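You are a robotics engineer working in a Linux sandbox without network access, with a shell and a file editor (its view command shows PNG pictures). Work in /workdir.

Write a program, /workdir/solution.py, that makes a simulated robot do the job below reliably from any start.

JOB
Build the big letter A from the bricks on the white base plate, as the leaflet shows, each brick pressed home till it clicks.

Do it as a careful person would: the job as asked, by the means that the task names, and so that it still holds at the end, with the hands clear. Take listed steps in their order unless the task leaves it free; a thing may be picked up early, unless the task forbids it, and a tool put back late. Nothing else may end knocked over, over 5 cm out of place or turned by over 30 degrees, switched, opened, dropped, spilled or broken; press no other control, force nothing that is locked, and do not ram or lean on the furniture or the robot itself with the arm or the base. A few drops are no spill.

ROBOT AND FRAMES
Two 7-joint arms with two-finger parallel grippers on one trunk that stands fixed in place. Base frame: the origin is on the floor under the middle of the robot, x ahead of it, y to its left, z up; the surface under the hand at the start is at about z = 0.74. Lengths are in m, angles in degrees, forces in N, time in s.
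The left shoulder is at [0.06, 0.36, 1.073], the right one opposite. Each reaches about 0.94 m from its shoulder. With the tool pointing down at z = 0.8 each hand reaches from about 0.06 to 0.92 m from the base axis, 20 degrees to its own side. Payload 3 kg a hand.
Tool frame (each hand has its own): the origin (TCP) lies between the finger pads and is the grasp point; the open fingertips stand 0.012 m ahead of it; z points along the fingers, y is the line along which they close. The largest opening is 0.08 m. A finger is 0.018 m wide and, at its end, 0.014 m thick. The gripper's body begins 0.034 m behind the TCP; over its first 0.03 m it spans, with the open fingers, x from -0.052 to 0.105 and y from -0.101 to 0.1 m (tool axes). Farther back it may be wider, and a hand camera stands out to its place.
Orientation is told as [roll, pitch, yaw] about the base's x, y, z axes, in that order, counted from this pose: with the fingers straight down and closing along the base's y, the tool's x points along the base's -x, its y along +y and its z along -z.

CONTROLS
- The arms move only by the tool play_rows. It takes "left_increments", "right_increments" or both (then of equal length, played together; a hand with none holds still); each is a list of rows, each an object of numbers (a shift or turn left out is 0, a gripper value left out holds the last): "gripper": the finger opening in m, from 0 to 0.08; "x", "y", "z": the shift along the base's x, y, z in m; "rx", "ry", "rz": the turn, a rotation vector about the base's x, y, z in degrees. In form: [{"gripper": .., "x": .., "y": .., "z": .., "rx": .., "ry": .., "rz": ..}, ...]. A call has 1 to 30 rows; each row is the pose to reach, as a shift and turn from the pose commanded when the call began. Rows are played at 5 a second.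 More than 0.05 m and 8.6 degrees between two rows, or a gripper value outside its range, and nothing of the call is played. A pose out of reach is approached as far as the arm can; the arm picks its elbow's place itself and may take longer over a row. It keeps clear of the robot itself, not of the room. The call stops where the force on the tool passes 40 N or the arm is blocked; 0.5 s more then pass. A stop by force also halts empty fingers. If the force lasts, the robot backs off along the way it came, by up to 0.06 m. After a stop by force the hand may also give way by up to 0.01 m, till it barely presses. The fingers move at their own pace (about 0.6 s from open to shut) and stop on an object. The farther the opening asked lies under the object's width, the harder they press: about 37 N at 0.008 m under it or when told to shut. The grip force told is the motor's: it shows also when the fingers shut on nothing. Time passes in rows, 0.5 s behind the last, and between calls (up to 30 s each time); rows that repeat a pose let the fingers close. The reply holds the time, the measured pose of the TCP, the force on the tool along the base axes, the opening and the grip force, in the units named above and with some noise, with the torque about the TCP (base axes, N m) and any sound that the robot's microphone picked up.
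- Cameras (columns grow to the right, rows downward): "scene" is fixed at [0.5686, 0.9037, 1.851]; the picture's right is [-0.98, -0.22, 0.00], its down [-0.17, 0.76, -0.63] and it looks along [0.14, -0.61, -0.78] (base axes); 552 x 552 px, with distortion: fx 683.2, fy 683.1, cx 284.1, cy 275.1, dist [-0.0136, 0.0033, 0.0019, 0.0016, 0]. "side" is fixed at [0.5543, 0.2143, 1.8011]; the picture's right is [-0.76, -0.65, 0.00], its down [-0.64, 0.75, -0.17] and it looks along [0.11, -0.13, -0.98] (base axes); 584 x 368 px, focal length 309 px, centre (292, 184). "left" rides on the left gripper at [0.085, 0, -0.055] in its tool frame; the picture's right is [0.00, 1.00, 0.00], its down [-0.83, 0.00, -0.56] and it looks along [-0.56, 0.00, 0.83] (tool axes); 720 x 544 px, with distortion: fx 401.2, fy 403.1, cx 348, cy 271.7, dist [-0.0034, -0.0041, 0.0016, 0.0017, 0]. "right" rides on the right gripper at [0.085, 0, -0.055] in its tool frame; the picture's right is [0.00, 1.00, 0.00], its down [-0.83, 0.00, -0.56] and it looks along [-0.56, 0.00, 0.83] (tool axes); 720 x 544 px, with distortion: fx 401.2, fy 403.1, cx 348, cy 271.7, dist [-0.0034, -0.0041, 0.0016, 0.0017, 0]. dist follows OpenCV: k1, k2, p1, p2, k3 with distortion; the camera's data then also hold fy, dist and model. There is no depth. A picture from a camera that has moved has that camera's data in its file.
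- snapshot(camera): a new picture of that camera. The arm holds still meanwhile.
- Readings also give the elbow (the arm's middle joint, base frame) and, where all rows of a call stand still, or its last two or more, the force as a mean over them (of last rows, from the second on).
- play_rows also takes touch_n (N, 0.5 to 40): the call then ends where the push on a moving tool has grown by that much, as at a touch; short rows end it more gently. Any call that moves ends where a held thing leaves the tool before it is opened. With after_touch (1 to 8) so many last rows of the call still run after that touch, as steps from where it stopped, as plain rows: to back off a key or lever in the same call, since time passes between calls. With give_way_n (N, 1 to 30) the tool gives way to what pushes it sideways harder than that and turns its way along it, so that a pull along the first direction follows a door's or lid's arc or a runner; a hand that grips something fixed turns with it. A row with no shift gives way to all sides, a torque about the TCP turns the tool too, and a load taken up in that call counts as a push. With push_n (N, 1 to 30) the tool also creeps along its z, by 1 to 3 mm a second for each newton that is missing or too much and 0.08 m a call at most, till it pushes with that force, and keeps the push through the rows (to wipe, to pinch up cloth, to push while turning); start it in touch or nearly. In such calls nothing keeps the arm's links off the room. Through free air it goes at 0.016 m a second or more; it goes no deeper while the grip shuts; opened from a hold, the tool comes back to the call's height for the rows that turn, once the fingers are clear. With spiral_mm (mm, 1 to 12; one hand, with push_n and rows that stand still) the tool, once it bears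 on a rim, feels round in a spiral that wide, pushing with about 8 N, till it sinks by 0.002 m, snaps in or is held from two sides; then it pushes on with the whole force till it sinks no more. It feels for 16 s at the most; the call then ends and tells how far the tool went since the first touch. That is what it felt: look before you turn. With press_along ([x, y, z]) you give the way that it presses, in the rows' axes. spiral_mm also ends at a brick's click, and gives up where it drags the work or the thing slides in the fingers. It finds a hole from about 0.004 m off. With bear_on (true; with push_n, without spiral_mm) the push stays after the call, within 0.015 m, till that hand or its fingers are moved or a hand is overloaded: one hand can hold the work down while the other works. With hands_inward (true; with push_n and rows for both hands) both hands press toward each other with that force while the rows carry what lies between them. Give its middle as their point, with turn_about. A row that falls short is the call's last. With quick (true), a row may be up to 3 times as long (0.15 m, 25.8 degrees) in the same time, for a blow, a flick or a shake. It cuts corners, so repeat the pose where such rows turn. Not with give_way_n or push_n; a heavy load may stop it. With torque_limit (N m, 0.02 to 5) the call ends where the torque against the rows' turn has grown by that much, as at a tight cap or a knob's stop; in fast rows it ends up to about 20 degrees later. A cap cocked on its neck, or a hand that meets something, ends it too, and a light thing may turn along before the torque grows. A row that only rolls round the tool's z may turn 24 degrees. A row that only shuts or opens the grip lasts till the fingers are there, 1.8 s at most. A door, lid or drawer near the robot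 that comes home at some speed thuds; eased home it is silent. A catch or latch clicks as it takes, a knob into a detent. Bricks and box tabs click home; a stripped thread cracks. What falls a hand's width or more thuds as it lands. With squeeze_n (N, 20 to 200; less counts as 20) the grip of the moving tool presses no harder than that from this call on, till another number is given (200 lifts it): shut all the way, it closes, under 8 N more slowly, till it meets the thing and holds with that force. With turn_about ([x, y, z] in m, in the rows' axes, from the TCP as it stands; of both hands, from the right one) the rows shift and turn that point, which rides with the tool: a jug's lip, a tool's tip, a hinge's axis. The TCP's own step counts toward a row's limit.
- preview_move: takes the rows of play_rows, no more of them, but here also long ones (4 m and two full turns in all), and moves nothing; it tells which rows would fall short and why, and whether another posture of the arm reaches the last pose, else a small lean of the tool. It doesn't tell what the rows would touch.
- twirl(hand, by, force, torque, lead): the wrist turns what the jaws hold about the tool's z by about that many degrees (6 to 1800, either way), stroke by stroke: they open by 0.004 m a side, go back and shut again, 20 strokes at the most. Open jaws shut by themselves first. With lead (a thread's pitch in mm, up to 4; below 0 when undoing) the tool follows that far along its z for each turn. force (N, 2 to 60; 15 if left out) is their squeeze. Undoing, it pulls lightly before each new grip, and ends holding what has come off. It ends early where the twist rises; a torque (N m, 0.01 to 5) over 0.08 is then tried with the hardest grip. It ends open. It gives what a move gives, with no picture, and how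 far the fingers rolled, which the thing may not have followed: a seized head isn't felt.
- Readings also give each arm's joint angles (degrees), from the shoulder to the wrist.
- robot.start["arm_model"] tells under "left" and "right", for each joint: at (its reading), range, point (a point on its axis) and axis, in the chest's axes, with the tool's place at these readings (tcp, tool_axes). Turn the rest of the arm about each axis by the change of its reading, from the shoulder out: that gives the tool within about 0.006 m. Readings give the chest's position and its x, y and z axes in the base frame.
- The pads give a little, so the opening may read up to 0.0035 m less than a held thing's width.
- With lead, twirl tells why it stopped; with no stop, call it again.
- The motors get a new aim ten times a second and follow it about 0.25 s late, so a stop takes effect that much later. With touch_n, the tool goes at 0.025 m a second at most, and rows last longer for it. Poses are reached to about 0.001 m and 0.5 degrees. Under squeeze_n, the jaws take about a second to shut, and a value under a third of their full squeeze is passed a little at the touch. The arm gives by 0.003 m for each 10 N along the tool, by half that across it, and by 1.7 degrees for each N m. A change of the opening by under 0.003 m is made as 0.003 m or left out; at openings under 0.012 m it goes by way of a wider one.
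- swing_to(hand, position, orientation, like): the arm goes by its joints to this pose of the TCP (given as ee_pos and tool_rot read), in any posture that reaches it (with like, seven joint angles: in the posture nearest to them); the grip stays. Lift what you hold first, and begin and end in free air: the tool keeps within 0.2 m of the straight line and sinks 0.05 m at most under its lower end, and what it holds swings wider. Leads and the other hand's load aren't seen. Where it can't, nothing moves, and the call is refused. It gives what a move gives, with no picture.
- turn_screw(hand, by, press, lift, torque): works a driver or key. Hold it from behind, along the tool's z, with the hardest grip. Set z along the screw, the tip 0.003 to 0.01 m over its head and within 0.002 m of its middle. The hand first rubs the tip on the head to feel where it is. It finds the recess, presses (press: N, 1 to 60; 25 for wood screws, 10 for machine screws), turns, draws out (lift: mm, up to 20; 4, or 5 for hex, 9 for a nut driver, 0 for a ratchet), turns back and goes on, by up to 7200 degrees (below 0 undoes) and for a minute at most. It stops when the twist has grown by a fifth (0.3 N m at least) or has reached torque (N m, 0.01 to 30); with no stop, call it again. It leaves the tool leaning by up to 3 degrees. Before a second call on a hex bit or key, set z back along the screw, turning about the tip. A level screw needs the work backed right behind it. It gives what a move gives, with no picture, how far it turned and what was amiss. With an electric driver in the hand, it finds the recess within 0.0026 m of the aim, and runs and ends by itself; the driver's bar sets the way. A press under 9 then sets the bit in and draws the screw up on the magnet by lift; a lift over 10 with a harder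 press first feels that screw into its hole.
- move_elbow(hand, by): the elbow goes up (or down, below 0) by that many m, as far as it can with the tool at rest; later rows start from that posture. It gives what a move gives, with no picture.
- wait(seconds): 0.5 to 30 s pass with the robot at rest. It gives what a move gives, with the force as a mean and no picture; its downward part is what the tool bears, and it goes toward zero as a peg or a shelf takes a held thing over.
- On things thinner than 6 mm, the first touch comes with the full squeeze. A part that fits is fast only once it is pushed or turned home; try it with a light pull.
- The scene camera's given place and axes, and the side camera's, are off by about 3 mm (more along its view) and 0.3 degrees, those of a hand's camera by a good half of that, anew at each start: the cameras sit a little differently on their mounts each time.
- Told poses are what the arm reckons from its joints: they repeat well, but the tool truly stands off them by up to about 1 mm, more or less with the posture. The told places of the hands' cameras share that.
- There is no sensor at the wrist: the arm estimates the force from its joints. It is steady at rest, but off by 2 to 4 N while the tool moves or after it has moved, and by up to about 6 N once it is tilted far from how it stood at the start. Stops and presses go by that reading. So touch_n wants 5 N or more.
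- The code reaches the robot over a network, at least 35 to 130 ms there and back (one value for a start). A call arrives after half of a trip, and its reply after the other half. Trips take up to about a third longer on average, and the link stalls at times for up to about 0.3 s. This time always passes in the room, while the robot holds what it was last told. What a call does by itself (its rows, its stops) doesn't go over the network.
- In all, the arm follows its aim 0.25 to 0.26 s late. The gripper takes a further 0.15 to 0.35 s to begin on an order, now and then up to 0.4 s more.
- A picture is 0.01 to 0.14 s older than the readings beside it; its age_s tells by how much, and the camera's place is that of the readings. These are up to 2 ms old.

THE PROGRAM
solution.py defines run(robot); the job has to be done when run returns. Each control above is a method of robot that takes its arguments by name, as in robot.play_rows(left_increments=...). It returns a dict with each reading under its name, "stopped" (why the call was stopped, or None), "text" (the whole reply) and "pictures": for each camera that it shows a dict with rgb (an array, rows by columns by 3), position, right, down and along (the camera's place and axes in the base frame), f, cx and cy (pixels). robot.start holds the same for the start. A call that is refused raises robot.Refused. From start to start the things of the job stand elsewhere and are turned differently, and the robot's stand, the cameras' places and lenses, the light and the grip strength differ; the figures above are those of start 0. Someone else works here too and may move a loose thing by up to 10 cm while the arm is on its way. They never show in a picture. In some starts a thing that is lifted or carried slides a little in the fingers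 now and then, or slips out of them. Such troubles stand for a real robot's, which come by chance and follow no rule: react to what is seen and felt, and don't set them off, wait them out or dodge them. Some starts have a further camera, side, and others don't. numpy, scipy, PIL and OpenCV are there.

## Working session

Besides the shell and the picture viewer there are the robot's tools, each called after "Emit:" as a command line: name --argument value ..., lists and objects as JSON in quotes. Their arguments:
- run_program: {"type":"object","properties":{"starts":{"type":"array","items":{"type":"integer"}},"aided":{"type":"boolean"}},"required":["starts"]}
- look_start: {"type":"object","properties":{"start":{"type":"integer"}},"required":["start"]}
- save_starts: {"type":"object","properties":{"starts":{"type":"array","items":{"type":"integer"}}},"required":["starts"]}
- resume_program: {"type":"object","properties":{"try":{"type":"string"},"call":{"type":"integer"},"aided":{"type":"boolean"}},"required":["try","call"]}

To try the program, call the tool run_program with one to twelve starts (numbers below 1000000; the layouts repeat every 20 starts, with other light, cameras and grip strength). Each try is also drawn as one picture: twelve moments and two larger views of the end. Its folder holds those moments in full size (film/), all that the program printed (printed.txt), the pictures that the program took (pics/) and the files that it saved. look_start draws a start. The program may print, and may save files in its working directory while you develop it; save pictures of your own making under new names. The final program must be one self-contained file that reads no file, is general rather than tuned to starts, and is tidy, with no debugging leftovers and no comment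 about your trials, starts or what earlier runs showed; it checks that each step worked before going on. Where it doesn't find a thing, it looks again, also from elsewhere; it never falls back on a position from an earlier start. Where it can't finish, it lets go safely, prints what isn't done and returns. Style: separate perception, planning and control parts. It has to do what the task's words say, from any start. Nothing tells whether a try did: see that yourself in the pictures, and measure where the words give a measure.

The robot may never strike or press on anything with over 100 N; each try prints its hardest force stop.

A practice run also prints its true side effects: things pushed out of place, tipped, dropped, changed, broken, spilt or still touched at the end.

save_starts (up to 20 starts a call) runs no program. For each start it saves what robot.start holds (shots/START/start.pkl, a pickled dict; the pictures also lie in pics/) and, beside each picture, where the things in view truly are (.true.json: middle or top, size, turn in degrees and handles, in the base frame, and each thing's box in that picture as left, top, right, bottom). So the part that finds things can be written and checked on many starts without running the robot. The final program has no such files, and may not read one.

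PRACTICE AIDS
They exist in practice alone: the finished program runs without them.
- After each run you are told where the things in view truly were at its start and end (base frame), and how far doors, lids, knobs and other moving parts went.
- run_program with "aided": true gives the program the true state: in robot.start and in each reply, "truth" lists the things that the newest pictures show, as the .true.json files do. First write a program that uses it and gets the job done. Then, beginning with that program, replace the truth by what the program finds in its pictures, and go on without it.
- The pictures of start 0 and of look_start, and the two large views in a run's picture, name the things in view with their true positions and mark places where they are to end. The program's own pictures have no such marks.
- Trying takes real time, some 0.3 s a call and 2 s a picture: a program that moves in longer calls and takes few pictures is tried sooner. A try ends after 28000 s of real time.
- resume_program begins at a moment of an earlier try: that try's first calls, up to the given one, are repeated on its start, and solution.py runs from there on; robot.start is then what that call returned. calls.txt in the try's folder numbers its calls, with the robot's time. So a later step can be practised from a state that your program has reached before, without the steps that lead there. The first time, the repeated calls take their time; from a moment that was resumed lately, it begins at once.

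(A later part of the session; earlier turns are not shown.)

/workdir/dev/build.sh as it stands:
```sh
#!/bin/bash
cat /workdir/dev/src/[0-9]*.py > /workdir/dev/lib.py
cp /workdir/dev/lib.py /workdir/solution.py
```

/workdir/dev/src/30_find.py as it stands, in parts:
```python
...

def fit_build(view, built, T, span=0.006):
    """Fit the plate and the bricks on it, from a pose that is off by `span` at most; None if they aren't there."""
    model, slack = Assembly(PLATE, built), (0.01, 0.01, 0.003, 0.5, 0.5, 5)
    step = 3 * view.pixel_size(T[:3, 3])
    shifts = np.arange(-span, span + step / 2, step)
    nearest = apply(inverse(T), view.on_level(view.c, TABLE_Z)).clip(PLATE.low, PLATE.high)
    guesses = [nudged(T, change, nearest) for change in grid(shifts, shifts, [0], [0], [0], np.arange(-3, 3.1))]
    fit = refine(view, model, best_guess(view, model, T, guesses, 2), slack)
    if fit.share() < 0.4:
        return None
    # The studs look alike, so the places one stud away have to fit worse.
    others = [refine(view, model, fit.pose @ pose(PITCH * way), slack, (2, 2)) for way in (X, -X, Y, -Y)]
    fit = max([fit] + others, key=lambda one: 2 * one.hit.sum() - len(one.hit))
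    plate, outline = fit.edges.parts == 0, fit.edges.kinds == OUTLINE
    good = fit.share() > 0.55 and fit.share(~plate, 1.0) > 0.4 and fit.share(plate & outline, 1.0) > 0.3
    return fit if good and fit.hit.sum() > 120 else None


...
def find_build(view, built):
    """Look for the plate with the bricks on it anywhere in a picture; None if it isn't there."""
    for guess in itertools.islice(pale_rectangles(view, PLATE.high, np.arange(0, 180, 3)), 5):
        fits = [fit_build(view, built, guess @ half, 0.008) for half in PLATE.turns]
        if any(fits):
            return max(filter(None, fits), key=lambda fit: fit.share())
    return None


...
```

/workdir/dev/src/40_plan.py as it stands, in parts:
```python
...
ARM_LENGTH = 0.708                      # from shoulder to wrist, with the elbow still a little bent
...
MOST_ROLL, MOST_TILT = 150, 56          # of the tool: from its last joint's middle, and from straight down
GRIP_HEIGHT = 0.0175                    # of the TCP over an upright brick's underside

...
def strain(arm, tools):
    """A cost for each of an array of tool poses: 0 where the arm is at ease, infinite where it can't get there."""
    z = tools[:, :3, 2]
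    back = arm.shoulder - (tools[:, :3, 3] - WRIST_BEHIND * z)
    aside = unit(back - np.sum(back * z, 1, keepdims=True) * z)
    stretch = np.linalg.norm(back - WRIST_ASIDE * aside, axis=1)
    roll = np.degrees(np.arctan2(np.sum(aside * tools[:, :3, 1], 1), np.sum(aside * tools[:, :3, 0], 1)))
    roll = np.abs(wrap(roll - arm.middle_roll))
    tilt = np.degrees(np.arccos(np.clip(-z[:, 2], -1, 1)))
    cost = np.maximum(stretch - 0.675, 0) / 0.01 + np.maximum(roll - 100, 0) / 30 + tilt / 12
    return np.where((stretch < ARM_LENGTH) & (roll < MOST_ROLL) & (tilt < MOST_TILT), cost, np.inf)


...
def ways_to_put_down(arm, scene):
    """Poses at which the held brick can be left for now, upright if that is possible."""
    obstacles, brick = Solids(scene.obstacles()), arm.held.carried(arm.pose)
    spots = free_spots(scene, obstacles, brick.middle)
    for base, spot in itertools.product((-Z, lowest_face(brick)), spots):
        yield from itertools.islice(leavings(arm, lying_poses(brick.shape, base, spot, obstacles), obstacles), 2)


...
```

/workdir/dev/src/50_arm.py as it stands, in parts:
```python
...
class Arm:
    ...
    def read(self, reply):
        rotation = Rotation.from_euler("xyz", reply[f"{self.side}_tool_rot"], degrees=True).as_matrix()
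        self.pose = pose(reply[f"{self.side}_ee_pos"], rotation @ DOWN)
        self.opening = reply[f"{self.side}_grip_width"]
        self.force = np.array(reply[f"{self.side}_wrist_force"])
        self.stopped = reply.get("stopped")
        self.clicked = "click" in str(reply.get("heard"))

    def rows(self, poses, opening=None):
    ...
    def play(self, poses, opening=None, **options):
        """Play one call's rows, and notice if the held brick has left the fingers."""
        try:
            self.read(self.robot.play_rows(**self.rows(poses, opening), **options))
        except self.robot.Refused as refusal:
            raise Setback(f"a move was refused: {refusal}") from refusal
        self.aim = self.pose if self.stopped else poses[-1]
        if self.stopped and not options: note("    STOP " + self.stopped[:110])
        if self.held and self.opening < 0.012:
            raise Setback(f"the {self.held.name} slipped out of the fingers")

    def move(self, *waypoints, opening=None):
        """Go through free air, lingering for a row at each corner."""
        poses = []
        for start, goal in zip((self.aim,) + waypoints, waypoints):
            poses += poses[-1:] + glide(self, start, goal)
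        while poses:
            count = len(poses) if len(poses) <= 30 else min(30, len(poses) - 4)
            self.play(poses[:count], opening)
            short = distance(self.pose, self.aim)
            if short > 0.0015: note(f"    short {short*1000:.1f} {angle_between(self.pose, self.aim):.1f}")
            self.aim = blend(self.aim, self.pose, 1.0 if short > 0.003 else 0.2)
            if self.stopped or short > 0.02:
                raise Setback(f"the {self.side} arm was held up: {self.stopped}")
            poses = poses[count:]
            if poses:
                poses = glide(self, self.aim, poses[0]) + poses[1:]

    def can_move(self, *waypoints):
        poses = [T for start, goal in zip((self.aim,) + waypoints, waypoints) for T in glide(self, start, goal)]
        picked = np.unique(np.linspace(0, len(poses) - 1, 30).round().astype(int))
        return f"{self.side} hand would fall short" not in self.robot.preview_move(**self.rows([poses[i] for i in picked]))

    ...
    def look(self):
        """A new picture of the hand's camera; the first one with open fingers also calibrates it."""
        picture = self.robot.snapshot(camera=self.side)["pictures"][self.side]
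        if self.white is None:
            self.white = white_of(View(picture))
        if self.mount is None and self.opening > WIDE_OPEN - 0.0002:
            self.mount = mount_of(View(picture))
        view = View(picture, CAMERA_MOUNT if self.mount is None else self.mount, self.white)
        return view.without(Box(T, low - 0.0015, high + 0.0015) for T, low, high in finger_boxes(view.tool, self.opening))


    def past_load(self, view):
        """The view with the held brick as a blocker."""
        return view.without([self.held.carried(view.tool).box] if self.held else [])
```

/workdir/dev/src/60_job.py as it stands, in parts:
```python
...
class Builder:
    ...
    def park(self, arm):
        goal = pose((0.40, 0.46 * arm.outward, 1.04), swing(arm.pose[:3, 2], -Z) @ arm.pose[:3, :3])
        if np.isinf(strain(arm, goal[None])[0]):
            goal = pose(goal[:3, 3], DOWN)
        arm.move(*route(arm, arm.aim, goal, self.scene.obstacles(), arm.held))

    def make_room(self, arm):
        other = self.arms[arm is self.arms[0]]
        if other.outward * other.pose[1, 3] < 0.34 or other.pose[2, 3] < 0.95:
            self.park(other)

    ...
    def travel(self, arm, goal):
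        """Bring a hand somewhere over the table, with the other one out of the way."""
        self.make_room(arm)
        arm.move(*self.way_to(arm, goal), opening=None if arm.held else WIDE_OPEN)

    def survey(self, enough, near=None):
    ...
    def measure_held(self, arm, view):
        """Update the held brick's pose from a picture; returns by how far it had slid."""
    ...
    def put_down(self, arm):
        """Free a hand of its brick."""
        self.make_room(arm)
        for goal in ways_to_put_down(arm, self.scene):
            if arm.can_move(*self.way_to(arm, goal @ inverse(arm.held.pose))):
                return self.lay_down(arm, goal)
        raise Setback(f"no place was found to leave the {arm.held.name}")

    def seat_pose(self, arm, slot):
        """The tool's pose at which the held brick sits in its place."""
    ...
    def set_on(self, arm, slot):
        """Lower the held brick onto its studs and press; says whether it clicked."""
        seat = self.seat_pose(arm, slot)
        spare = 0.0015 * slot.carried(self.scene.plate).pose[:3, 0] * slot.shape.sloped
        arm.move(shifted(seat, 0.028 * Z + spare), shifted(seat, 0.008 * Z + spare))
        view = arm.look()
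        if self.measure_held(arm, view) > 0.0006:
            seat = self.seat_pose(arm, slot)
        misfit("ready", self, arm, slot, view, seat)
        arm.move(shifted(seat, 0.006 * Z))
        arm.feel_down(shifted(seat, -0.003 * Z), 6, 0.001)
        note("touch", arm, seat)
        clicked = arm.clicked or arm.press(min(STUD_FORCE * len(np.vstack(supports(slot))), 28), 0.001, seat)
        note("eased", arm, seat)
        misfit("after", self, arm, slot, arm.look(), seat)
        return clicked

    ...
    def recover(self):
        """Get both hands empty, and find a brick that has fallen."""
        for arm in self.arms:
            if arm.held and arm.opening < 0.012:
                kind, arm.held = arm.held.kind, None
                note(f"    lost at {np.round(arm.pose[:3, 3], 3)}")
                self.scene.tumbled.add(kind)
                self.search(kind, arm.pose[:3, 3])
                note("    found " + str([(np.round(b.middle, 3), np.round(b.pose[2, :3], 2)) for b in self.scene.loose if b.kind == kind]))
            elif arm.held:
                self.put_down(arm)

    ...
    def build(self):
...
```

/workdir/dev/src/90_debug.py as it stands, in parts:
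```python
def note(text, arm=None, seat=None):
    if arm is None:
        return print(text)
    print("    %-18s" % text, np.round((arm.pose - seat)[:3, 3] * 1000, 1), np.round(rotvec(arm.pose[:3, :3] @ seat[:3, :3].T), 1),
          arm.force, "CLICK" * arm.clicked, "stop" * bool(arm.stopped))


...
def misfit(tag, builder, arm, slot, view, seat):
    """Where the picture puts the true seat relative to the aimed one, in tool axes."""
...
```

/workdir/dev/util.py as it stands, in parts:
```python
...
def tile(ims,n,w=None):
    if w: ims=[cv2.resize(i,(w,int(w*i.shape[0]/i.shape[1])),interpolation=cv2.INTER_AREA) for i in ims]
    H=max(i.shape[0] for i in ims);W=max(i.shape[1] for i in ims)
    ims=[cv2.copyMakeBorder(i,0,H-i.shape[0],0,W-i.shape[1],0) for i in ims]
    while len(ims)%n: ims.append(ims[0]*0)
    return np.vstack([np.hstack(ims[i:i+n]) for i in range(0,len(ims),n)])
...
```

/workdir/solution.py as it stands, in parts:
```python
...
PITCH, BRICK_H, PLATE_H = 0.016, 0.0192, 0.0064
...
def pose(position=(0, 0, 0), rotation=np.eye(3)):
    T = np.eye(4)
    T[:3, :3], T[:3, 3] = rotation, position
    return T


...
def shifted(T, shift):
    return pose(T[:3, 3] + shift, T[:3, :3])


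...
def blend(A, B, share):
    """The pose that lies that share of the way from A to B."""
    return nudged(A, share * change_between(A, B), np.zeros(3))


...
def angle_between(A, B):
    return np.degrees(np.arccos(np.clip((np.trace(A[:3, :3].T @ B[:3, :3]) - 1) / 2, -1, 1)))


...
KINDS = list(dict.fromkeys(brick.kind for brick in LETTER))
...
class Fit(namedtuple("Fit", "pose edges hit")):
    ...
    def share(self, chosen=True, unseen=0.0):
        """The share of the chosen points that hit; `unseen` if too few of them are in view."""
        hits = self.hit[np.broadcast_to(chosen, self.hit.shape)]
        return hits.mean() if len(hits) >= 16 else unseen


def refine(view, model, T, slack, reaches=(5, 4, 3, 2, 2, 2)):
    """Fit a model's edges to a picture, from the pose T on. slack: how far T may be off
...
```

View /workdir/runs/017_start10/film.png

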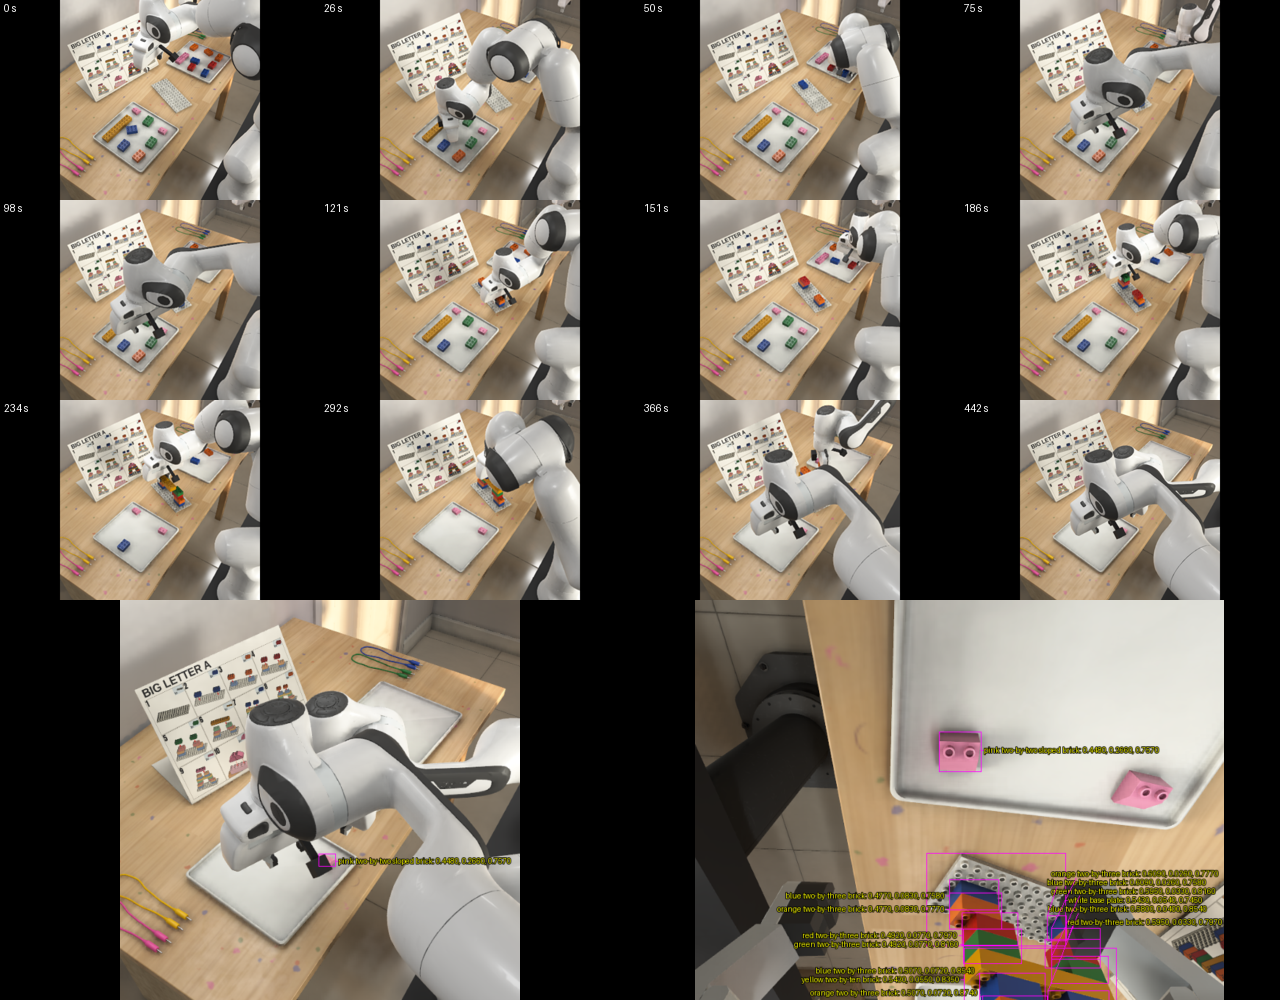

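```bash
cd /workdir/dev
python - <<'E'
p='/workdir/dev/src/30_find.py'; s=open(p).read()
s=s.replace('''    # The studs look alike, so the places one stud away have to fit worse.
    others = [refine(view, model, fit.pose @ pose(PITCH * way), slack, (2, 2)) for way in (X, -X, Y, -Y)]
    fit = max([fit] + others, key=lambda one: 2 * one.hit.sum() - len(one.hit))
''','''    # The studs look alike, so a place one stud away is taken instead if clearly fewer edges are amiss there.
    others = [refine(view, model, fit.pose @ pose(PITCH * way), slack, (2, 2)) for way in (X, -X, Y, -Y)]
    log("alias", len(built), span, [(int(one.hit.sum()), int((~one.hit).sum())) for one in [fit] + others])
    rival = max(others, key=lambda one: one.share())
    if rival.share() > fit.share() + doubt:
        fit = rival
''')
s=s.replace("def fit_build(view, built, T, span=0.006):","def fit_build(view, built, T, span=0.006, doubt=0.05):")
s=s.replace("guess @ half, 0.008)","guess @ half, 0.008, 0.0)")
open(p,'w').write(s)

p='/workdir/dev/src/40_plan.py'; s=open(p).read()
s=s.replace('''    cost = np.maximum(stretch - 0.675, 0) / 0.01 + np.maximum(roll - 100, 0) / 30 + tilt / 12
    return np.where((stretch < ARM_LENGTH) & (roll < MOST_ROLL) & (tilt < MOST_TILT), cost, np.inf)''','''    across = -arm.outward * tools[:, 1, 3]
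    cost = (np.maximum(stretch - 0.675, 0) / 0.01 + np.maximum(roll - 100, 0) / 30 + tilt / 12
            + np.maximum(across - 0.08, 0) / 0.04)
    possible = (stretch < ARM_LENGTH) & (roll < MOST_ROLL) & (tilt < MOST_TILT) & (across < MOST_ACROSS)
    return np.where(possible, cost, np.inf)''')
s=s.replace('''GRIP_HEIGHT =''','''MOST_ACROSS = 0.27                      # how far a hand goes into the other one's half of the table
GRIP_HEIGHT =''',1)
open(p,'w').write(s)

p='/workdir/dev/src/60_job.py'; s=open(p).read()
s=s.replace("(0.40, 0.46 * arm.outward, 1.04)","(0.36, 0.56 * arm.outward, 1.05)").replace("other.pose[1, 3] < 0.34 or","other.pose[1, 3] < clear or")
s=s.replace('''    def make_room(self, arm):
        other = self.arms[arm is self.arms[0]]
''','''    def make_room(self, arm, *goals):
        """Park the other hand unless it is up in the air and far enough from where this one goes."""
        other = self.arms[arm is self.arms[0]]
        clear = min(0.54, 0.42 + max(other.outward * T[1, 3] for T in goals))
''')
s=s.replace('''        self.make_room(arm)
        arm.move(*self.way_to''','''        self.make_room(arm, goal)
        arm.move(*self.way_to''')
s=s.replace('''            self.make_room(arm)
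            if arm.can_move''','''            self.make_room(arm, pick, onward[-1])
            if arm.can_move''')
s=s.replace('''        self.make_room(arm)
        for goal in ways_to_put_down(arm, self.scene):
''','''        for goal in ways_to_put_down(arm, self.scene):
            self.make_room(arm, goal)
''')
s=s.replace('''        if self.measure_held(arm, view) > 0.0006:
            seat = self.seat_pose(arm, slot)
        misfit("ready", self, arm, slot, view, seat)
        arm.move(shifted(seat, 0.006 * Z))
''','''        misfit("ready", self, arm, slot, view, seat)
        self.measure_held(arm, view)
        fit = fit_build(arm.past_load(view), self.scene.built, self.scene.plate, 0.002, 1.0)
        if fit:
            self.scene.plate = blend(self.scene.plate, fit.pose, 0.7)
        seat = self.seat_pose(arm, slot)
        arm.move(shifted(seat, 0.006 * Z))
''')
s=s.replace('''        for arm in self.arms:
            self.park(arm)
''','''        for arm in self.arms:
            try:
                self.park(arm)
            except Setback as setback:
                print(f"setback: {setback}")
''')
open(p,'w').write(s)
p='/workdir/dev/src/50_arm.py'; s=open(p).read()
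s=s.replace('''        self.stopped = reply.get("stopped")
''','''        self.stopped = reply.get("stopped")
        self.text = reply.get("text")
''').replace('''{angle_between(self.pose, self.aim):.1f}")''','''{angle_between(self.pose, self.aim):.1f} " + self.text[-300:] * bool(short > 0.003))''')
s=s.replace('''        picture = self.robot.snapshot(camera=self.side)["pictures"][self.side]
''','''        picture = self.robot.snapshot(camera=self.side)["pictures"][self.side]
        remember(self)
''')
open(p,'w').write(s)
E
cat >> src/90_debug.py <<'E'


def log(name, *things):
    import os
    if os.path.exists("solution.py") and not os.path.exists("dev"):
        print(*things, file=open(name + ".txt", "a"))


LOOKS, CALLS = [], [0]


def remember(arm):
    import pickle, sys
    scene = BUILDER.scene
    LOOKS.append(dict(side=arm.side, by=sys._getframe(2).f_code.co_name, mount=arm.mount, white=arm.white, opening=arm.opening, call=CALLS[0],
                      held=arm.held and (KINDS.index(arm.held.kind), arm.held.pose), plate=scene.plate, built=len(scene.built), trays=scene.trays,
                      loose=[(KINDS.index(b.kind), b.pose) for b in scene.loose], tumbled=[KINDS.index(k) for k in scene.tumbled]))
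    pickle.dump(LOOKS, open("looks.pkl", "wb"))


class Counted:
    def __init__(self, robot):
        self.robot = robot

    def __getattr__(self, name):
        if name in ("play_rows", "snapshot", "preview_move", "swing_to", "wait", "move_elbow"):
            CALLS[0] += 1
        return getattr(self.robot, name)


def run(robot):
    global BUILDER
    BUILDER = Builder(Counted(robot))
    BUILDER.build()
E
sed -i 's/        return print(text)/        return print(f"[{CALLS[0]}]", text)/' src/90_debug.py
./build.sh; python -c "import lib"; df -h /workdir | tail -1
```

```text
/dev/vda        252G  2.0G   80G   3% /
```

Emit:
run_program --starts '[30,14,15,21]'

```text
start 30: the program ran to its end; ended at 462 s after 427 calls; force stops 0; side effects: none; picture: runs/018_start30/film.png
truly, at the start (base frame, m): white base plate middle [0.536, 0.05, 0.745], turned 156.0 degrees; blue two-by-three brick middle [0.553, -0.242, 0.757], turned 1.0 degrees; blue two-by-three brick middle [0.46, -0.179, 0.757], turned -86.0 degrees; orange two-by-three brick middle [0.524, -0.357, 0.757], turned -23.0 degrees; orange two-by-three brick middle [0.461, 0.429, 0.757], turned -98.0 degrees; red two-by-three brick middle [0.455, -0.261, 0.757], turned -94.0 degrees; red two-by-three brick middle [0.544, -0.184, 0.757], turned -87.0 degrees; green two-by-three brick middle [0.531, 0.259, 0.757], turned -89.0 degrees; green two-by-three brick middle [0.454, 0.348, 0.757], turned -90.0 degrees; yellow two-by-ten brick middle [0.624, 0.366, 0.757], turned -95.0 degrees; blue two-by-three brick middle [0.565, 0.338, 0.757], turned -136.0 degrees; blue two-by-three brick middle [0.545, 0.423, 0.757], turned -92.0 degrees; orange two-by-three brick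 middle [0.618, -0.352, 0.757], turned -99.0 degrees; orange two-by-three brick middle [0.451, -0.343, 0.757], turned -92.0 degrees; pink two-by-six brick middle [0.626, -0.222, 0.757], turned -96.0 degrees; pink two-by-two sloped brick middle [0.448, 0.266, 0.757], turned -89.0 degrees
truly, at the end (base frame, m): white base plate middle [0.55, 0.052, 0.745], turned 157.0 degrees; blue two-by-three brick middle [0.587, 0.037, 0.854], turned -23.0 degrees; blue two-by-three brick middle [0.513, 0.068, 0.854], turned -23.0 degrees; orange two-by-three brick middle [0.513, 0.067, 0.873], turned 157.0 degrees; orange two-by-three brick middle [0.617, 0.025, 0.777], turned -23.0 degrees; red two-by-three brick middle [0.602, 0.031, 0.796], turned -23.0 degrees; red two-by-three brick middle [0.498, 0.074, 0.796], turned -23.0 degrees; green two-by-three brick middle [0.499, 0.074, 0.816], turned -23.0 degrees; green two-by-three brick middle [0.602, 0.031, 0.816], turned -23.0 degrees; yellow two-by-ten brick middle [0.55, 0.052, 0.835], turned -23.0 degrees; blue two-by-three brick middle [0.617, 0.025, 0.758], turned 157.0 degrees; blue two-by-three brick middle [0.484, 0.08, 0.758], turned -23.0 degrees; orange two-by-three brick middle [0.587, 0.037, 0.873], turned -23.0 degrees; orange two-by-three brick middle [0.484, 0.08, 0.777], turned -23.0 degrees; pink two-by-six brick middle [0.55, 0.052, 0.893], turned -23.0 degrees; pink two-by-two sloped brick middle [0.565, 0.046, 0.912], turned -23.0 degrees
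axes) [-0.14 -0.08  0.02] [ 0.02  0.48 -0.08] hits 1773 0.91
[350]     newest: 0.89 0.81 0.97
[357] pink 2x6 brick: right BUILD cost 0.2 open 0.056 hold [ 0.  0. 18.] from [ 0.626 -0.222  0.762] tilt 0 to [0.549 0.054 0.898] tilt 0
[363]     hover 0.88 963 plate moved [-0.3  0.4 -0.1] 0.2
    ready: seen seat - aimed (tool axes) [-0.09  0.09  0.04] [-0.05  0.07  0.06] hits 575 0.86
    touch              [-0.2 -0.   3.6] [-0.1 -0.2  0. ] [0.  0.5 0.9]  stop
    pressed            [-0.2  0.4  0.3] [-0.1 -0.2 -0.1] [-5.5 -2.2 22.8] CLICK 
    eased              [-0.1  0.4  0.3] [-0.1 -0.2  0. ] [-0.1  0.4  1.5]  
    after: seen seat - tool (tool axes) [ 0.03 -0.14  0.36] [-0.12  0.38  0.1 ] hits 577 0.87
[373]     newest: 0.95 0.98 0.98
[381] pink sloped 2x2 brick: left BUILD cost 0.6 open 0.056 hold [-2.  0. 18.] from [0.448 0.267 0.762] tilt 0 to [0.562 0.049 0.917] tilt 0
[387]     hover 0.94 770 plate moved [-1.  -0.5 -0.3] 0.2
    ready: seen seat - aimed (tool axes) [-0.28  0.37  0.46] [0.06 0.16 0.22] hits 672 0.95
    touch              [-0.4 -0.5  4.9] [-0.1  0.2  0.2] [ 0.9 -1.   1.2]  stop
    pressed            [ 0.  -0.8  4.8] [-0.  -0.2  0.2] [-0.5 -0.3 14.9]  
    pressed            [ 0.4 -1.   4.6] [ 0.  -0.2  0.2] [-5.6  1.7 23.4]  
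    pressed            [ 0.8 -1.2  4.3] [-0.  -0.4  0.3] [-7.4  2.3 30.6]  
    pressed            [ 0.9 -1.2  4.2] [-0.1 -0.4  0.2] [-5.4  1.4 33. ]  
    pressed            [ 1.1 -1.4  3.5] [-0.3 -0.5  0.3] [-6.3  2.  36.1]  
    eased              [ 1.5 -1.   2.4] [-0.1 -0.4 -0.1] [ 1.2  0.9 -1.6] CLICK 
    after: seen seat - tool (tool axes) [ 0.3  -0.06  0.21] [-0.06 -0.4  -0.08] hits 623 0.92
[401]     newest: 0.91 0.82 0.97
[402]     preview refused left left BUILD cost 2.8 open 0.056 hold [-2.  0. 18.] from [0.614 0.237 0.761] tilt 0 to [0.537 0.058 0.917] tilt 0
[409] pink sloped 2x2 brick: left BUILD cost 1.8 open 0.056 hold [-2.  0. 18.] from [0.614 0.239 0.761] tilt 1 to [0.537 0.058 0.917] tilt 0
[415]     hover 0.95 943 plate moved [ 0.1 -0.   0.1] 0.0
    ready: seen seat - aimed (tool axes) [0.04 0.02 0.12] [0.11 0.62 0.06] hits 871 0.92
    touch              [0.4 0.1 3.5] [0. 0. 0.] [ 0.6 -1.8 -1.4]  stop
    pressed            [0.4 0.1 0.6] [-0.  -0.1  0. ] [-2.8  0.2  9.1] CLICK 
    eased              [ 0.5 -0.   0.6] [-0.  -0.1  0. ] [-0.2 -1.9 -0.8]  
    after: seen seat - tool (tool axes) [ 0.04 -0.    0.35] [0.06 0.77 0.13] hits 910 0.94
[425]     newest: 0.92 0.95 0.98
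built 16 of 16

start 14: the program ran to its end; ended at 496 s after 448 calls; force stops 0; side effects: none; picture: runs/018_start14/film.png
truly, at the start (base frame, m): white base plate middle [0.768, 0.067, 0.745], turned 142.0 degrees; blue two-by-three brick middle [0.723, -0.284, 0.757], turned -33.0 degrees; blue two-by-three brick middle [0.596, -0.227, 0.757], turned -65.0 degrees; orange two-by-three brick middle [0.727, -0.357, 0.757], turned -70.0 degrees; orange two-by-three brick middle [0.591, 0.416, 0.757], turned -87.0 degrees; red two-by-three brick middle [0.622, -0.305, 0.757], turned -73.0 degrees; red two-by-three brick middle [0.676, -0.201, 0.757], turned -65.0 degrees; green two-by-three brick middle [0.693, 0.262, 0.757], turned -78.0 degrees; green two-by-three brick middle [0.6, 0.334, 0.757], turned -79.0 degrees; yellow two-by-ten brick middle [0.763, 0.385, 0.757], turned -84.0 degrees; blue two-by-three brick middle [0.665, 0.348, 0.757], turned 53.0 degrees; blue two-by-three brick middle [0.674, 0.425, 0.757], turned -81.0 degrees; orange two-by-three brick middle [0.807, -0.331, 0.757], turned -78.0 degrees; orange two-by-three brick middle [0.647, -0.383, 0.757], turned -71.0 degrees; pink two-by-six brick middle [0.767, -0.208, 0.757], turned -75.0 degrees; pink two-by-two sloped brick middle [0.609, 0.253, 0.757], turned -78.0 degrees
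truly, at the end (base frame, m): white base plate middle [0.774, 0.07, 0.745], turned 143.0 degrees; blue two-by-three brick middle [0.742, 0.094, 0.854], turned 143.0 degrees; blue two-by-three brick middle [0.806, 0.046, 0.854], turned -37.0 degrees; orange two-by-three brick middle [0.806, 0.046, 0.873], turned -37.0 degrees; orange two-by-three brick middle [0.831, 0.026, 0.777], turned -37.0 degrees; red two-by-three brick middle [0.818, 0.036, 0.796], turned -37.0 degrees; red two-by-three brick middle [0.729, 0.104, 0.796], turned -37.0 degrees; green two-by-three brick middle [0.729, 0.104, 0.816], turned -37.0 degrees; green two-by-three brick middle [0.818, 0.036, 0.816], turned -37.0 degrees; yellow two-by-ten brick middle [0.774, 0.07, 0.835], turned -37.0 degrees; blue two-by-three brick middle [0.717, 0.114, 0.758], turned 143.0 degrees; blue two-by-three brick middle [0.831, 0.026, 0.758], turned -37.0 degrees; orange two-by-three brick middle [0.742, 0.094, 0.873], turned -37.0 degrees; orange two-by-three brick middle [0.717, 0.114, 0.777], turned -37.0 degrees; pink two-by-six brick middle [0.774, 0.07, 0.893], turned -37.0 degrees; pink two-by-two sloped brick middle [0.761, 0.08, 0.912], turned 142.0 degrees
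.4] CLICK 
    eased              [0.3 0.5 0.4] [-0.2 -0.4 -0.1] [-1.   0.  -3.2]  
    after: seen seat - tool (tool axes) [0.17 0.15 0.25] [ 0.12  0.1  -0.2 ] hits 335 0.87
[373]     newest: 0.92 0.98 0.98
[380] pink sloped 2x2 brick: left BUILD cost 2.3 open 0.056 hold [-2.  0. 19.] from [0.778 0.258 0.764] tilt 11 to [0.785 0.061 0.92 ] tilt 10
[386]     hover 0.97 615 plate moved [-0.7  1.  -0.4] 0.2
    ready: seen seat - aimed (tool axes) [-0.13 -0.35  0.03] [-0.01 -0.24  0.02] hits 387 0.89
    touch              [0.2 0.  3.9] [0.  0.1 0.1] [ 0.2  0.5 -1.3]  stop
    pressed            [0.2 0.  3.4] [-0.1 -0.1  0.1] [-3.4  1.6  9.2]  
    pressed            [ 0.3 -0.2  0.7] [ 0.1 -0.   0.1] [-4.7  0.1  9.4] CLICK 
    eased              [ 0.3 -0.2  0.7] [-0.  -0.1  0.1] [-0.9 -1.3 -1.3]  
    after: seen seat - tool (tool axes) [ 0.27 -0.05  0.01] [ 0.21 -0.41  0.24] hits 396 0.88
[397]     newest: 0.92 0.87 0.98
[398]     preview refused left left BUILD cost 3.8 open 0.056 hold [-2.  0. 18.] from [0.609 0.255 0.762] tilt 1 to [0.763 0.078 0.918] tilt 0
[399]     preview refused left left BUILD cost 4.3 open 0.056 hold [-5.  0. 18.] from [0.608 0.258 0.762] tilt 1 to [0.765 0.077 0.918] tilt 0
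[406] pink sloped 2x2 brick: left BUILD cost 2.2 open 0.056 hold [-2.  0. 18.] from [0.609 0.254 0.762] tilt 0 to [0.763 0.078 0.918] tilt 0
[412]     hover 0.84 730 plate moved [ 0.8 -0.2  0.5] 0.3
setback: the pink sloped 2x2 brick can't be built in as it is held
    laid               [-0.  -0.4  1. ] [ 0.   0.2 -0.3] [-0.2 -0.2 -0.9]  stop
[427] pink sloped 2x2 brick: left BUILD cost 0.5 open 0.056 hold [-2.  0. 18.] from [ 0.676 -0.015  0.758] tilt 1 to [0.763 0.078 0.918] tilt 0
[433]     SLID 1.5 [ 0.2  0.1 -1.1] [-0.7 -0.6 -0.7]
[433]     hover 0.96 953 plate moved [-1.4  0.4 -0.8] 0.3
    ready: seen seat - aimed (tool axes) [-0.3   0.07 -0.17] [-0.12 -0.75  0.08] hits 847 0.92
    touch              [0.3 0.2 4. ] [0.4 0.2 0.2] [-0.6  0.7 -1.2]  stop
    pressed            [ 0.3 -0.1  1.8] [0.3 0.1 0.2] [-4.1  0.7  8.3]  
    pressed            [0.4 0.1 1.4] [0.2 0.  0.2] [-4.2  1.  11.4]  
    pressed            [0.7 0.  1.3] [ 0.3 -0.3  0.2] [-4.4  2.3 15.8]  
    pressed            [ 0.7 -0.1  1.2] [ 0.2 -0.6  0.2] [-5.5  1.6 20.4] CLICK 
    eased              [0.6 0.2 1.2] [ 0.1 -0.9 -0.1] [-1.9  0.2  0.2]  
    after: seen seat - tool (tool axes) [-0.13  0.03  0.26] [0.45 1.46 0.06] hits 877 0.92
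[446]     newest: 0.89 0.72 1.00
built 16 of 16

start 15: the program ran to its end; ended at 576 s after 791 calls; force stops 1, the hardest at 40 N; side effects: none; picture: runs/018_start15/film.png
truly, at the start (base frame, m): white base plate middle [0.569, -0.073, 0.745], turned 177.0 degrees; blue two-by-three brick middle [0.58, -0.332, 0.757], turned -70.0 degrees; blue two-by-three brick middle [0.485, -0.23, 0.757], turned -91.0 degrees; orange two-by-three brick middle [0.524, -0.407, 0.757], turned -175.0 degrees; orange two-by-three brick middle [0.44, 0.369, 0.757], turned -96.0 degrees; red two-by-three brick middle [0.474, -0.312, 0.757], turned -99.0 degrees; red two-by-three brick middle [0.568, -0.242, 0.757], turned -91.0 degrees; green two-by-three brick middle [0.518, 0.202, 0.757], turned -87.0 degrees; green two-by-three brick middle [0.437, 0.287, 0.757], turned -87.0 degrees; yellow two-by-ten brick middle [0.606, 0.312, 0.757], turned -93.0 degrees; blue two-by-three brick middle [0.521, 0.283, 0.757], turned -92.0 degrees; blue two-by-three brick middle [0.524, 0.365, 0.757], turned -90.0 degrees; orange two-by-three brick middle [0.63, -0.415, 0.757], turned -104.0 degrees; orange two-by-three brick middle [0.463, -0.393, 0.757], turned -97.0 degrees; pink two-by-six brick middle [0.647, -0.286, 0.757], turned -101.0 degrees; pink two-by-two sloped brick middle [0.434, 0.205, 0.757], turned -87.0 degrees
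truly, at the end (base frame, m): white base plate middle [0.58, -0.075, 0.745], turned 175.0 degrees; blue two-by-three brick middle [0.62, -0.078, 0.854], turned -5.0 degrees; blue two-by-three brick middle [0.54, -0.071, 0.854], turned -5.0 degrees; orange two-by-three brick middle [0.62, -0.078, 0.873], turned 175.0 degrees; orange two-by-three brick middle [0.651, -0.081, 0.777], turned -5.0 degrees; red two-by-three brick middle [0.524, -0.07, 0.796], turned -5.0 degrees; red two-by-three brick middle [0.635, -0.08, 0.796], turned -5.0 degrees; green two-by-three brick middle [0.524, -0.07, 0.816], turned -5.0 degrees; green two-by-three brick middle [0.636, -0.08, 0.816], turned -5.0 degrees; yellow two-by-ten brick middle [0.58, -0.075, 0.835], turned 175.0 degrees; blue two-by-three brick middle [0.508, -0.069, 0.758], turned -5.0 degrees; blue two-by-three brick middle [0.651, -0.081, 0.758], turned -5.0 degrees; orange two-by-three brick middle [0.508, -0.069, 0.777], turned -5.0 degrees; orange two-by-three brick middle [0.54, -0.071, 0.873], turned -5.0 degrees; pink two-by-six brick middle [0.58, -0.075, 0.893], turned -5.0 degrees; pink two-by-two sloped brick middle [0.596, -0.076, 0.912], turned -5.0 degrees
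[0.434 0.206 0.762] tilt 0 to [ 0.593 -0.074  0.918] tilt 0
[745]     hover 0.96 780 plate moved [-0.3 -0.5 -0.7] 0.2
    ready: seen seat - aimed (tool axes) [-0.02  0.05  0.03] [ 0.04 -0.09  0.13] hits 641 0.90
    touch              [-0.4 -0.2  3.4] [0.1 0.  0.3] [-1.   0.8  0.6]  stop
    pressed            [ 0.  -0.3  0.3] [-0.  -0.1 -0. ] [-2.4  2.   8.8] CLICK 
    eased              [ 0.  -0.2  0.3] [-0.  -0.1 -0. ] [-0.7  0.6  0.6]  
    after: seen seat - tool (tool axes) [0.33 0.06 0.15] [-0.07  0.16 -0.43] hits 617 0.91
[755]     newest: 0.92 0.86 0.97
[756]     preview refused left left BUILD cost 2.1 open 0.056 hold [-2.  0. 18.] from [0.602 0.183 0.761] tilt 0 to [ 0.565 -0.072  0.917] tilt 0
[757]     preview refused left left BUILD cost 2.7 open 0.056 hold [-5.  0. 18.] from [0.603 0.186 0.761] tilt 0 to [ 0.568 -0.072  0.917] tilt 0
[761]     preview refused left left BUILD cost 1.3 open 0.056 hold [-2.  0. 18.] from [0.602 0.185 0.762] tilt 0 to [ 0.565 -0.072  0.917] tilt 0
[762]     preview refused left left BUILD cost 1.8 open 0.056 hold [-5.  0. 18.] from [0.602 0.188 0.762] tilt 0 to [ 0.568 -0.072  0.917] tilt 0
[766]     preview refused left left BUILD cost 1.3 open 0.056 hold [-2.  0. 18.] from [0.602 0.185 0.762] tilt 0 to [ 0.565 -0.072  0.917] tilt 0
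[767]     preview refused left left BUILD cost 1.8 open 0.056 hold [-5.  0. 18.] from [0.602 0.188 0.762] tilt 0 to [ 0.568 -0.072  0.917] tilt 0
[768] pink sloped 2x2 brick: left BUILD cost 2.0 open 0.056 hold [-2.  0. 18.] from [0.602 0.185 0.762] tilt 0 to [ 0.565 -0.072  0.917] tilt 0
[774]     hover 0.93 926 plate moved [-0.1 -0.4  0.1] 0.0
    ready: seen seat - aimed (tool axes) [-0.4   0.14  0.45] [-0.01  0.62 -0.01] hits 871 0.91
    touch              [-0.2 -0.3  4. ] [ 0.1 -0.1 -0.1] [-0.1  1.   0.1]  stop
    pressed            [ 0.5 -0.6  2.3] [-0.  -0.3 -0.1] [-3.3  2.9 10.5]  
    pressed            [ 0.6 -0.8  1.3] [-0.1 -0.4 -0.1] [-3.   2.6 13.9]  
    pressed            [ 0.5 -0.9  1.3] [-0.1 -0.5 -0.1] [-5.3  3.9 19.2]  
    pressed            [ 0.7 -1.1  1.2] [-0.2 -0.8 -0.1] [-5.2  3.7 24.1]  
    pressed            [ 0.9 -1.5  1. ] [-0.1 -1.  -0.1] [-5.9  3.9 29.6]  
    pressed            [ 0.9 -1.5  1. ] [-0.1 -1.  -0.1] [-8.1  5.5 34.3] CLICK 
    eased              [ 1.1 -1.6  1. ] [-0.1 -1.  -0.1] [-1.   1.2  1.3]  
    after: seen seat - tool (tool axes) [-0.05  0.05  0.36] [0.12 0.92 0.04] hits 885 0.92
[789]     newest: 0.91 0.95 0.98
built 16 of 16

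start 21: the program ran to its end; ended at 510 s after 446 calls; force stops 0; side effects: none; picture: runs/018_start21/film.png
truly, at the start (base frame, m): white base plate middle [0.658, 0.074, 0.745], turned -151.0 degrees; blue two-by-three brick middle [0.572, -0.203, 0.757], turned -15.0 degrees; blue two-by-three brick middle [0.475, -0.146, 0.757], turned -78.0 degrees; orange two-by-three brick middle [0.572, -0.302, 0.757], turned -83.0 degrees; orange two-by-three brick middle [0.494, 0.431, 0.757], turned -73.0 degrees; red two-by-three brick middle [0.482, -0.228, 0.757], turned -86.0 degrees; red two-by-three brick middle [0.559, -0.139, 0.757], turned -79.0 degrees; green two-by-three brick middle [0.63, 0.308, 0.757], turned -64.0 degrees; green two-by-three brick middle [0.523, 0.355, 0.757], turned -64.0 degrees; yellow two-by-ten brick middle [0.669, 0.444, 0.757], turned -70.0 degrees; blue two-by-three brick middle [0.587, 0.385, 0.757], turned -96.0 degrees; blue two-by-three brick middle [0.572, 0.461, 0.757], turned -67.0 degrees; orange two-by-three brick middle [0.656, -0.295, 0.757], turned -91.0 degrees; orange two-by-three brick middle [0.489, -0.309, 0.757], turned -84.0 degrees; pink two-by-six brick middle [0.645, -0.166, 0.757], turned -88.0 degrees; pink two-by-two sloped brick middle [0.552, 0.278, 0.757], turned -64.0 degrees
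truly, at the end (base frame, m): white base plate middle [0.674, 0.077, 0.745], turned -151.0 degrees; blue two-by-three brick middle [0.611, 0.042, 0.758], turned 29.0 degrees; blue two-by-three brick middle [0.71, 0.096, 0.854], turned -151.0 degrees; orange two-by-three brick middle [0.64, 0.057, 0.873], turned 29.0 degrees; orange two-by-three brick middle [0.611, 0.042, 0.777], turned -151.0 degrees; red two-by-three brick middle [0.723, 0.104, 0.797], turned 29.0 degrees; red two-by-three brick middle [0.625, 0.05, 0.797], turned 29.0 degrees; green two-by-three brick middle [0.724, 0.103, 0.816], turned -151.0 degrees; green two-by-three brick middle [0.625, 0.05, 0.816], turned -151.0 degrees; yellow two-by-ten brick middle [0.675, 0.077, 0.835], turned -151.0 degrees; blue two-by-three brick middle [0.64, 0.057, 0.854], turned -151.0 degrees; blue two-by-three brick middle [0.737, 0.111, 0.758], turned -151.0 degrees; orange two-by-three brick middle [0.71, 0.095, 0.873], turned 29.0 degrees; orange two-by-three brick middle [0.737, 0.111, 0.777], turned 29.0 degrees; pink two-by-six brick middle [0.675, 0.076, 0.893], turned 29.0 degrees; pink two-by-two sloped brick middle [0.661, 0.068, 0.912], turned -151.0 degrees
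   [0.8 0.4 0.8] [ 0.3 -0.1  0.1] [ 1.  -0.1 17.1] CLICK 
    eased              [0.7 0.2 0.8] [ 0.3 -0.1  0.1] [ 0.5 -0.1  3.5]  
    after: seen seat - tool (tool axes) [ 0.1  -0.08 -0.01] [-0.15  0.07 -0.02] hits 236 0.92
[371]     newest: 0.96 0.94 0.98
[378] pink 2x6 brick: right BUILD cost 0.2 open 0.056 hold [ 0.  0. 18.] from [ 0.645 -0.165  0.761] tilt 1 to [0.673 0.077 0.898] tilt 0
[384]     SLID 1.6 [-0.4  0.  -1.1] [0.2 0.4 0.1]
[384]     hover 0.93 1157 plate moved [0.3 1.3 0.6] 0.2
    ready: seen seat - aimed (tool axes) [ 0.4  -0.48  0.24] [-0.11  0.32 -0.02] hits 621 0.92
    touch              [-0.2  0.3  3.9] [-0.  -0.2 -0.1] [ 1.1 -0.4  1.5]  stop
    pressed            [0.3 0.4 3.3] [ 0.2 -0.5 -0.1] [-3.9 -3.2 22.8]  
    pressed            [0.3 0.6 0.3] [ 0.2 -0.5 -0.1] [-4.  -2.5 21.3] CLICK 
    eased              [0.4 0.6 0.3] [ 0.1 -0.5 -0.1] [-1.3 -0.8  4.9]  
    after: seen seat - tool (tool axes) [ 0.01 -0.09  0.41] [-0.12  0.42  0.16] hits 617 0.90
[395]     newest: 0.94 0.96 0.97
[403] pink sloped 2x2 brick: left BUILD cost 0.8 open 0.056 hold [-2.  0. 18.] from [0.551 0.279 0.762] tilt 3 to [0.662 0.072 0.917] tilt 0
[409]     SLID 1.5 [-0.7  0.1 -0.3] [ 1.  -1.9  0.1]
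[409]     hover 0.95 753 plate moved [ 0.3 -1.2  0.9] 0.3
    ready: seen seat - aimed (tool axes) [ 0.12 -0.73 -0.03] [ 0.08 -0.02 -0.23] hits 667 0.89
    touch              [-0.2  0.3  3. ] [-0.  -0.   0.1] [-0.5  1.1  2. ]  stop
    pressed            [ 0.4 -0.4  0.1] [-0.1 -0.2  0.1] [-4.1  1.9 11.6] CLICK 
    eased              [ 0.4 -0.4  0.1] [-0.1 -0.2  0.1] [-2.2  0.6  3.4]  
    after: seen seat - tool (tool axes) [ 0.32 -0.11  0.04] [0.31 0.02 0.22] hits 675 0.92
[419]     newest: 0.89 0.96 0.98
[426] pink sloped 2x2 brick: left BUILD cost 0.5 open 0.056 hold [-2.  0. 18.] from [0.714 0.323 0.762] tilt 0 to [0.687 0.083 0.918] tilt 0
[432]     hover 0.82 716 plate moved [-0.  -0.9 -1. ] 0.3
    ready: seen seat - aimed (tool axes) [-0.01  0.6  -0.47] [-0.95 -0.39 -1.17] hits 618 0.71
    touch              [ 0.1 -0.7  4.1] [ 0.1 -0.2 -0.3] [-1.4  0.4  2.1]  stop
    pressed            [ 0.3 -0.7  2.8] [-0.  -0.5 -0. ] [-3.2  1.6 12.4]  
    pressed            [ 0.4 -0.9  0.7] [-0.  -0.5 -0. ] [-4.   1.2 13.2]  
    pressed            [ 0.5 -1.1  0.7] [-0.3 -0.5 -0. ] [-6.1  2.5 19. ] CLICK 
    eased              [ 0.5 -1.3  0.7] [-0.3 -0.4  0.5] [-2.8  0.9  1.1]  
    after: held False build True
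[444]     newest: 0.85 0.94 0.98
built 16 of 16
```

```bash
cd /workdir
grep -v "newest\|eased\|ready\|after\|pressed\|touch \|hover\|preview ref" runs/018_start15/printed.txt | cut -c1-190 | sed 's/   */ /g' | head -60; grep -c "preview ref" runs/018_*/printed.txt;  grep "preview ref" runs/018_start15/printed.txt | sed -n '1p;20p;40p;80p;120p;200p' | cut -c1-200
cd dev; python -c "
from util import *
ims=[cv2.imread('/workdir/runs/018_start%d/film.png'%n)[600:,120:520] for n in (30,14,15,21)]
cv2.imwrite('a.png',tile(ims,4))"
```

```text
[2] survey left [0.5 0.27 1.08] missing ['blue2x3', 'orange2x3', 'red2x3', 'pink2x6']
[4] survey right [ 0.5 -0.27 1.08] missing []
[12] blue 2x3 brick: left BUILD cost 0.2 open 0.056 hold [ 0. 0. 18.] from [0.524 0.365 0.762] tilt 0 to [ 0.642 -0.076 0.766] tilt 0
[36] blue 2x3 brick: left BUILD cost 0.2 open 0.056 hold [ 0. 0. 18.] from [0.521 0.283 0.762] tilt 0 to [ 0.498 -0.069 0.764] tilt 0
[59] orange 2x3 brick: left BUILD cost 0.2 open 0.056 hold [ 0. 0. 18.] from [0.44 0.368 0.762] tilt 0 to [ 0.642 -0.079 0.783] tilt 0
[84] orange 2x3 brick: right BUILD cost 0.2 open 0.056 hold [ 0. 0. 18.] from [ 0.629 -0.416 0.762] tilt 1 to [ 0.499 -0.07 0.783] tilt 0
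[107] red 2x3 brick: right BUILD cost 0.2 open 0.056 hold [-8. 0. 18.] from [ 0.568 -0.25 0.762] tilt 1 to [ 0.635 -0.078 0.803] tilt 0
[130] red 2x3 brick: right BUILD cost 0.2 open 0.056 hold [ 8. 0. 18.] from [ 0.475 -0.304 0.762] tilt 1 to [ 0.507 -0.069 0.802] tilt 0
[150] short 1.8 0.3 
[183] survey left [0.5 0.27 1.08] missing []
setback: no way was found to take a green 2x3 brick
[218] survey left [0.5 0.27 1.08] missing []
setback: no way was found to take a green 2x3 brick
[253] survey left [0.5 0.27 1.08] missing []
setback: no way was found to take a green 2x3 brick
[288] survey left [0.5 0.27 1.08] missing []
setback: no way was found to take a green 2x3 brick
[323] survey left [0.5 0.27 1.08] missing []
setback: no way was found to take a green 2x3 brick
[358] survey left [0.5 0.27 1.08] missing []
setback: no way was found to take a green 2x3 brick
[393] survey left [0.5 0.27 1.08] missing []
setback: no way was found to take a green 2x3 brick
[428] survey left [0.5 0.27 1.08] missing []
setback: no way was found to take a green 2x3 brick
[463] survey left [0.5 0.27 1.08] missing []
setback: no way was found to take a green 2x3 brick
[498] survey left [0.5 0.27 1.08] missing []
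setback: no way was found to take a green 2x3 brick
[505] green 2x3 brick: left BUILD cost 0.2 open 0.056 hold [ 0. 0. 18.] from [0.437 0.286 0.762] tilt 0 to [ 0.627 -0.076 0.822] tilt 0
[528] green 2x3 brick: left BUILD cost 0.2 open 0.056 hold [ 0. 0. 18.] from [0.518 0.201 0.762] tilt 0 to [ 0.517 -0.07 0.821] tilt 0
[551] yellow 2x10 brick: left BUILD cost 0.2 open 0.056 hold [ 0. 0. 18.] from [0.606 0.312 0.762] tilt 0 to [ 0.574 -0.074 0.84 ] tilt 0
[569] caught? None None
[604] blue 2x3 brick: right BUILD cost 0.2 open 0.056 hold [ 0. 0. 18.] from [ 0.58 -0.333 0.762] tilt 0 to [ 0.617 -0.08 0.86 ] tilt 0
[628] blue 2x3 brick: right BUILD cost 0.2 open 0.056 hold [ 0. 0. 18.] from [ 0.485 -0.231 0.762] tilt 1 to [ 0.538 -0.073 0.86 ] tilt 0
[649] not as aimed at stage 1: fresh True 0.063 101
[655] orange 2x3 brick: right BUILD cost 2.2 open 0.042 hold [ 0. 0. 18.] from [ 0.524 -0.407 0.762] tilt 1 to [ 0.619 -0.079 0.879] tilt 0
[678] orange 2x3 brick: right BUILD cost 0.2 open 0.056 hold [ 0. 0. 18.] from [ 0.463 -0.393 0.762] tilt 1 to [ 0.539 -0.072 0.879] tilt 0
[684] SLID 2.5 [-0.5 -0.1 2. ] [0.4 0.7 0.2]
[696] caught? 0.87 [1. 0.2 0. ]
[715] pink 2x6 brick: right BUILD cost 0.2 open 0.056 hold [ 0. 0. 18.] from [ 0.647 -0.286 0.762] tilt 0 to [ 0.579 -0.074 0.899] tilt 0
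[739] pink sloped 2x2 brick: left BUILD cost 0.5 open 0.056 hold [-2. 0. 18.] from [0.434 0.206 0.762] tilt 0 to [ 0.593 -0.074 0.918] tilt 0
[768] pink sloped 2x2 brick: left BUILD cost 2.0 open 0.056 hold [-2. 0. 18.] from [0.602 0.185 0.762] tilt 0 to [ 0.565 -0.072 0.917] tilt 0
built 16 of 16
runs/018_start14/printed.txt:2
runs/018_start15/printed.txt:306
runs/018_start21/printed.txt:0
runs/018_start30/printed.txt:3
[152]     preview refused left left BUILD cost 0.5 open 0.056 hold [ 0.  0. 18.] from [0.437 0.286 0.762] tilt 0 to [ 0.628 -0.076  0.822] tilt 0
[171]     preview refused left left BUILD cost 2.1 open 0.056 hold [ 0.  0. 19.] from [0.437 0.286 0.763] tilt 10 to [ 0.628 -0.076  0.823] tilt 10
[196]     preview refused left left BUILD cost 1.6 open 0.056 hold [-4.  0. 18.] from [0.517 0.196 0.763] tilt 2 to [ 0.631 -0.076  0.822] tilt 0
[241]     preview refused left left BUILD cost 2.2 open 0.056 hold [ 0.  0. 19.] from [0.437 0.286 0.763] tilt 10 to [ 0.626 -0.076  0.824] tilt 10
[286]     preview refused left left BUILD cost 2.6 open 0.056 hold [ 0.  0. 18.] from [0.437 0.286 0.762] tilt 0 to [ 0.626 -0.076  0.822] tilt 0
[381]     preview refused left left BUILD cost 2.6 open 0.056 hold [-13.   0.  18.] from [0.438 0.273 0.762] tilt 0 to [ 0.613 -0.076  0.822] tilt 0
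```

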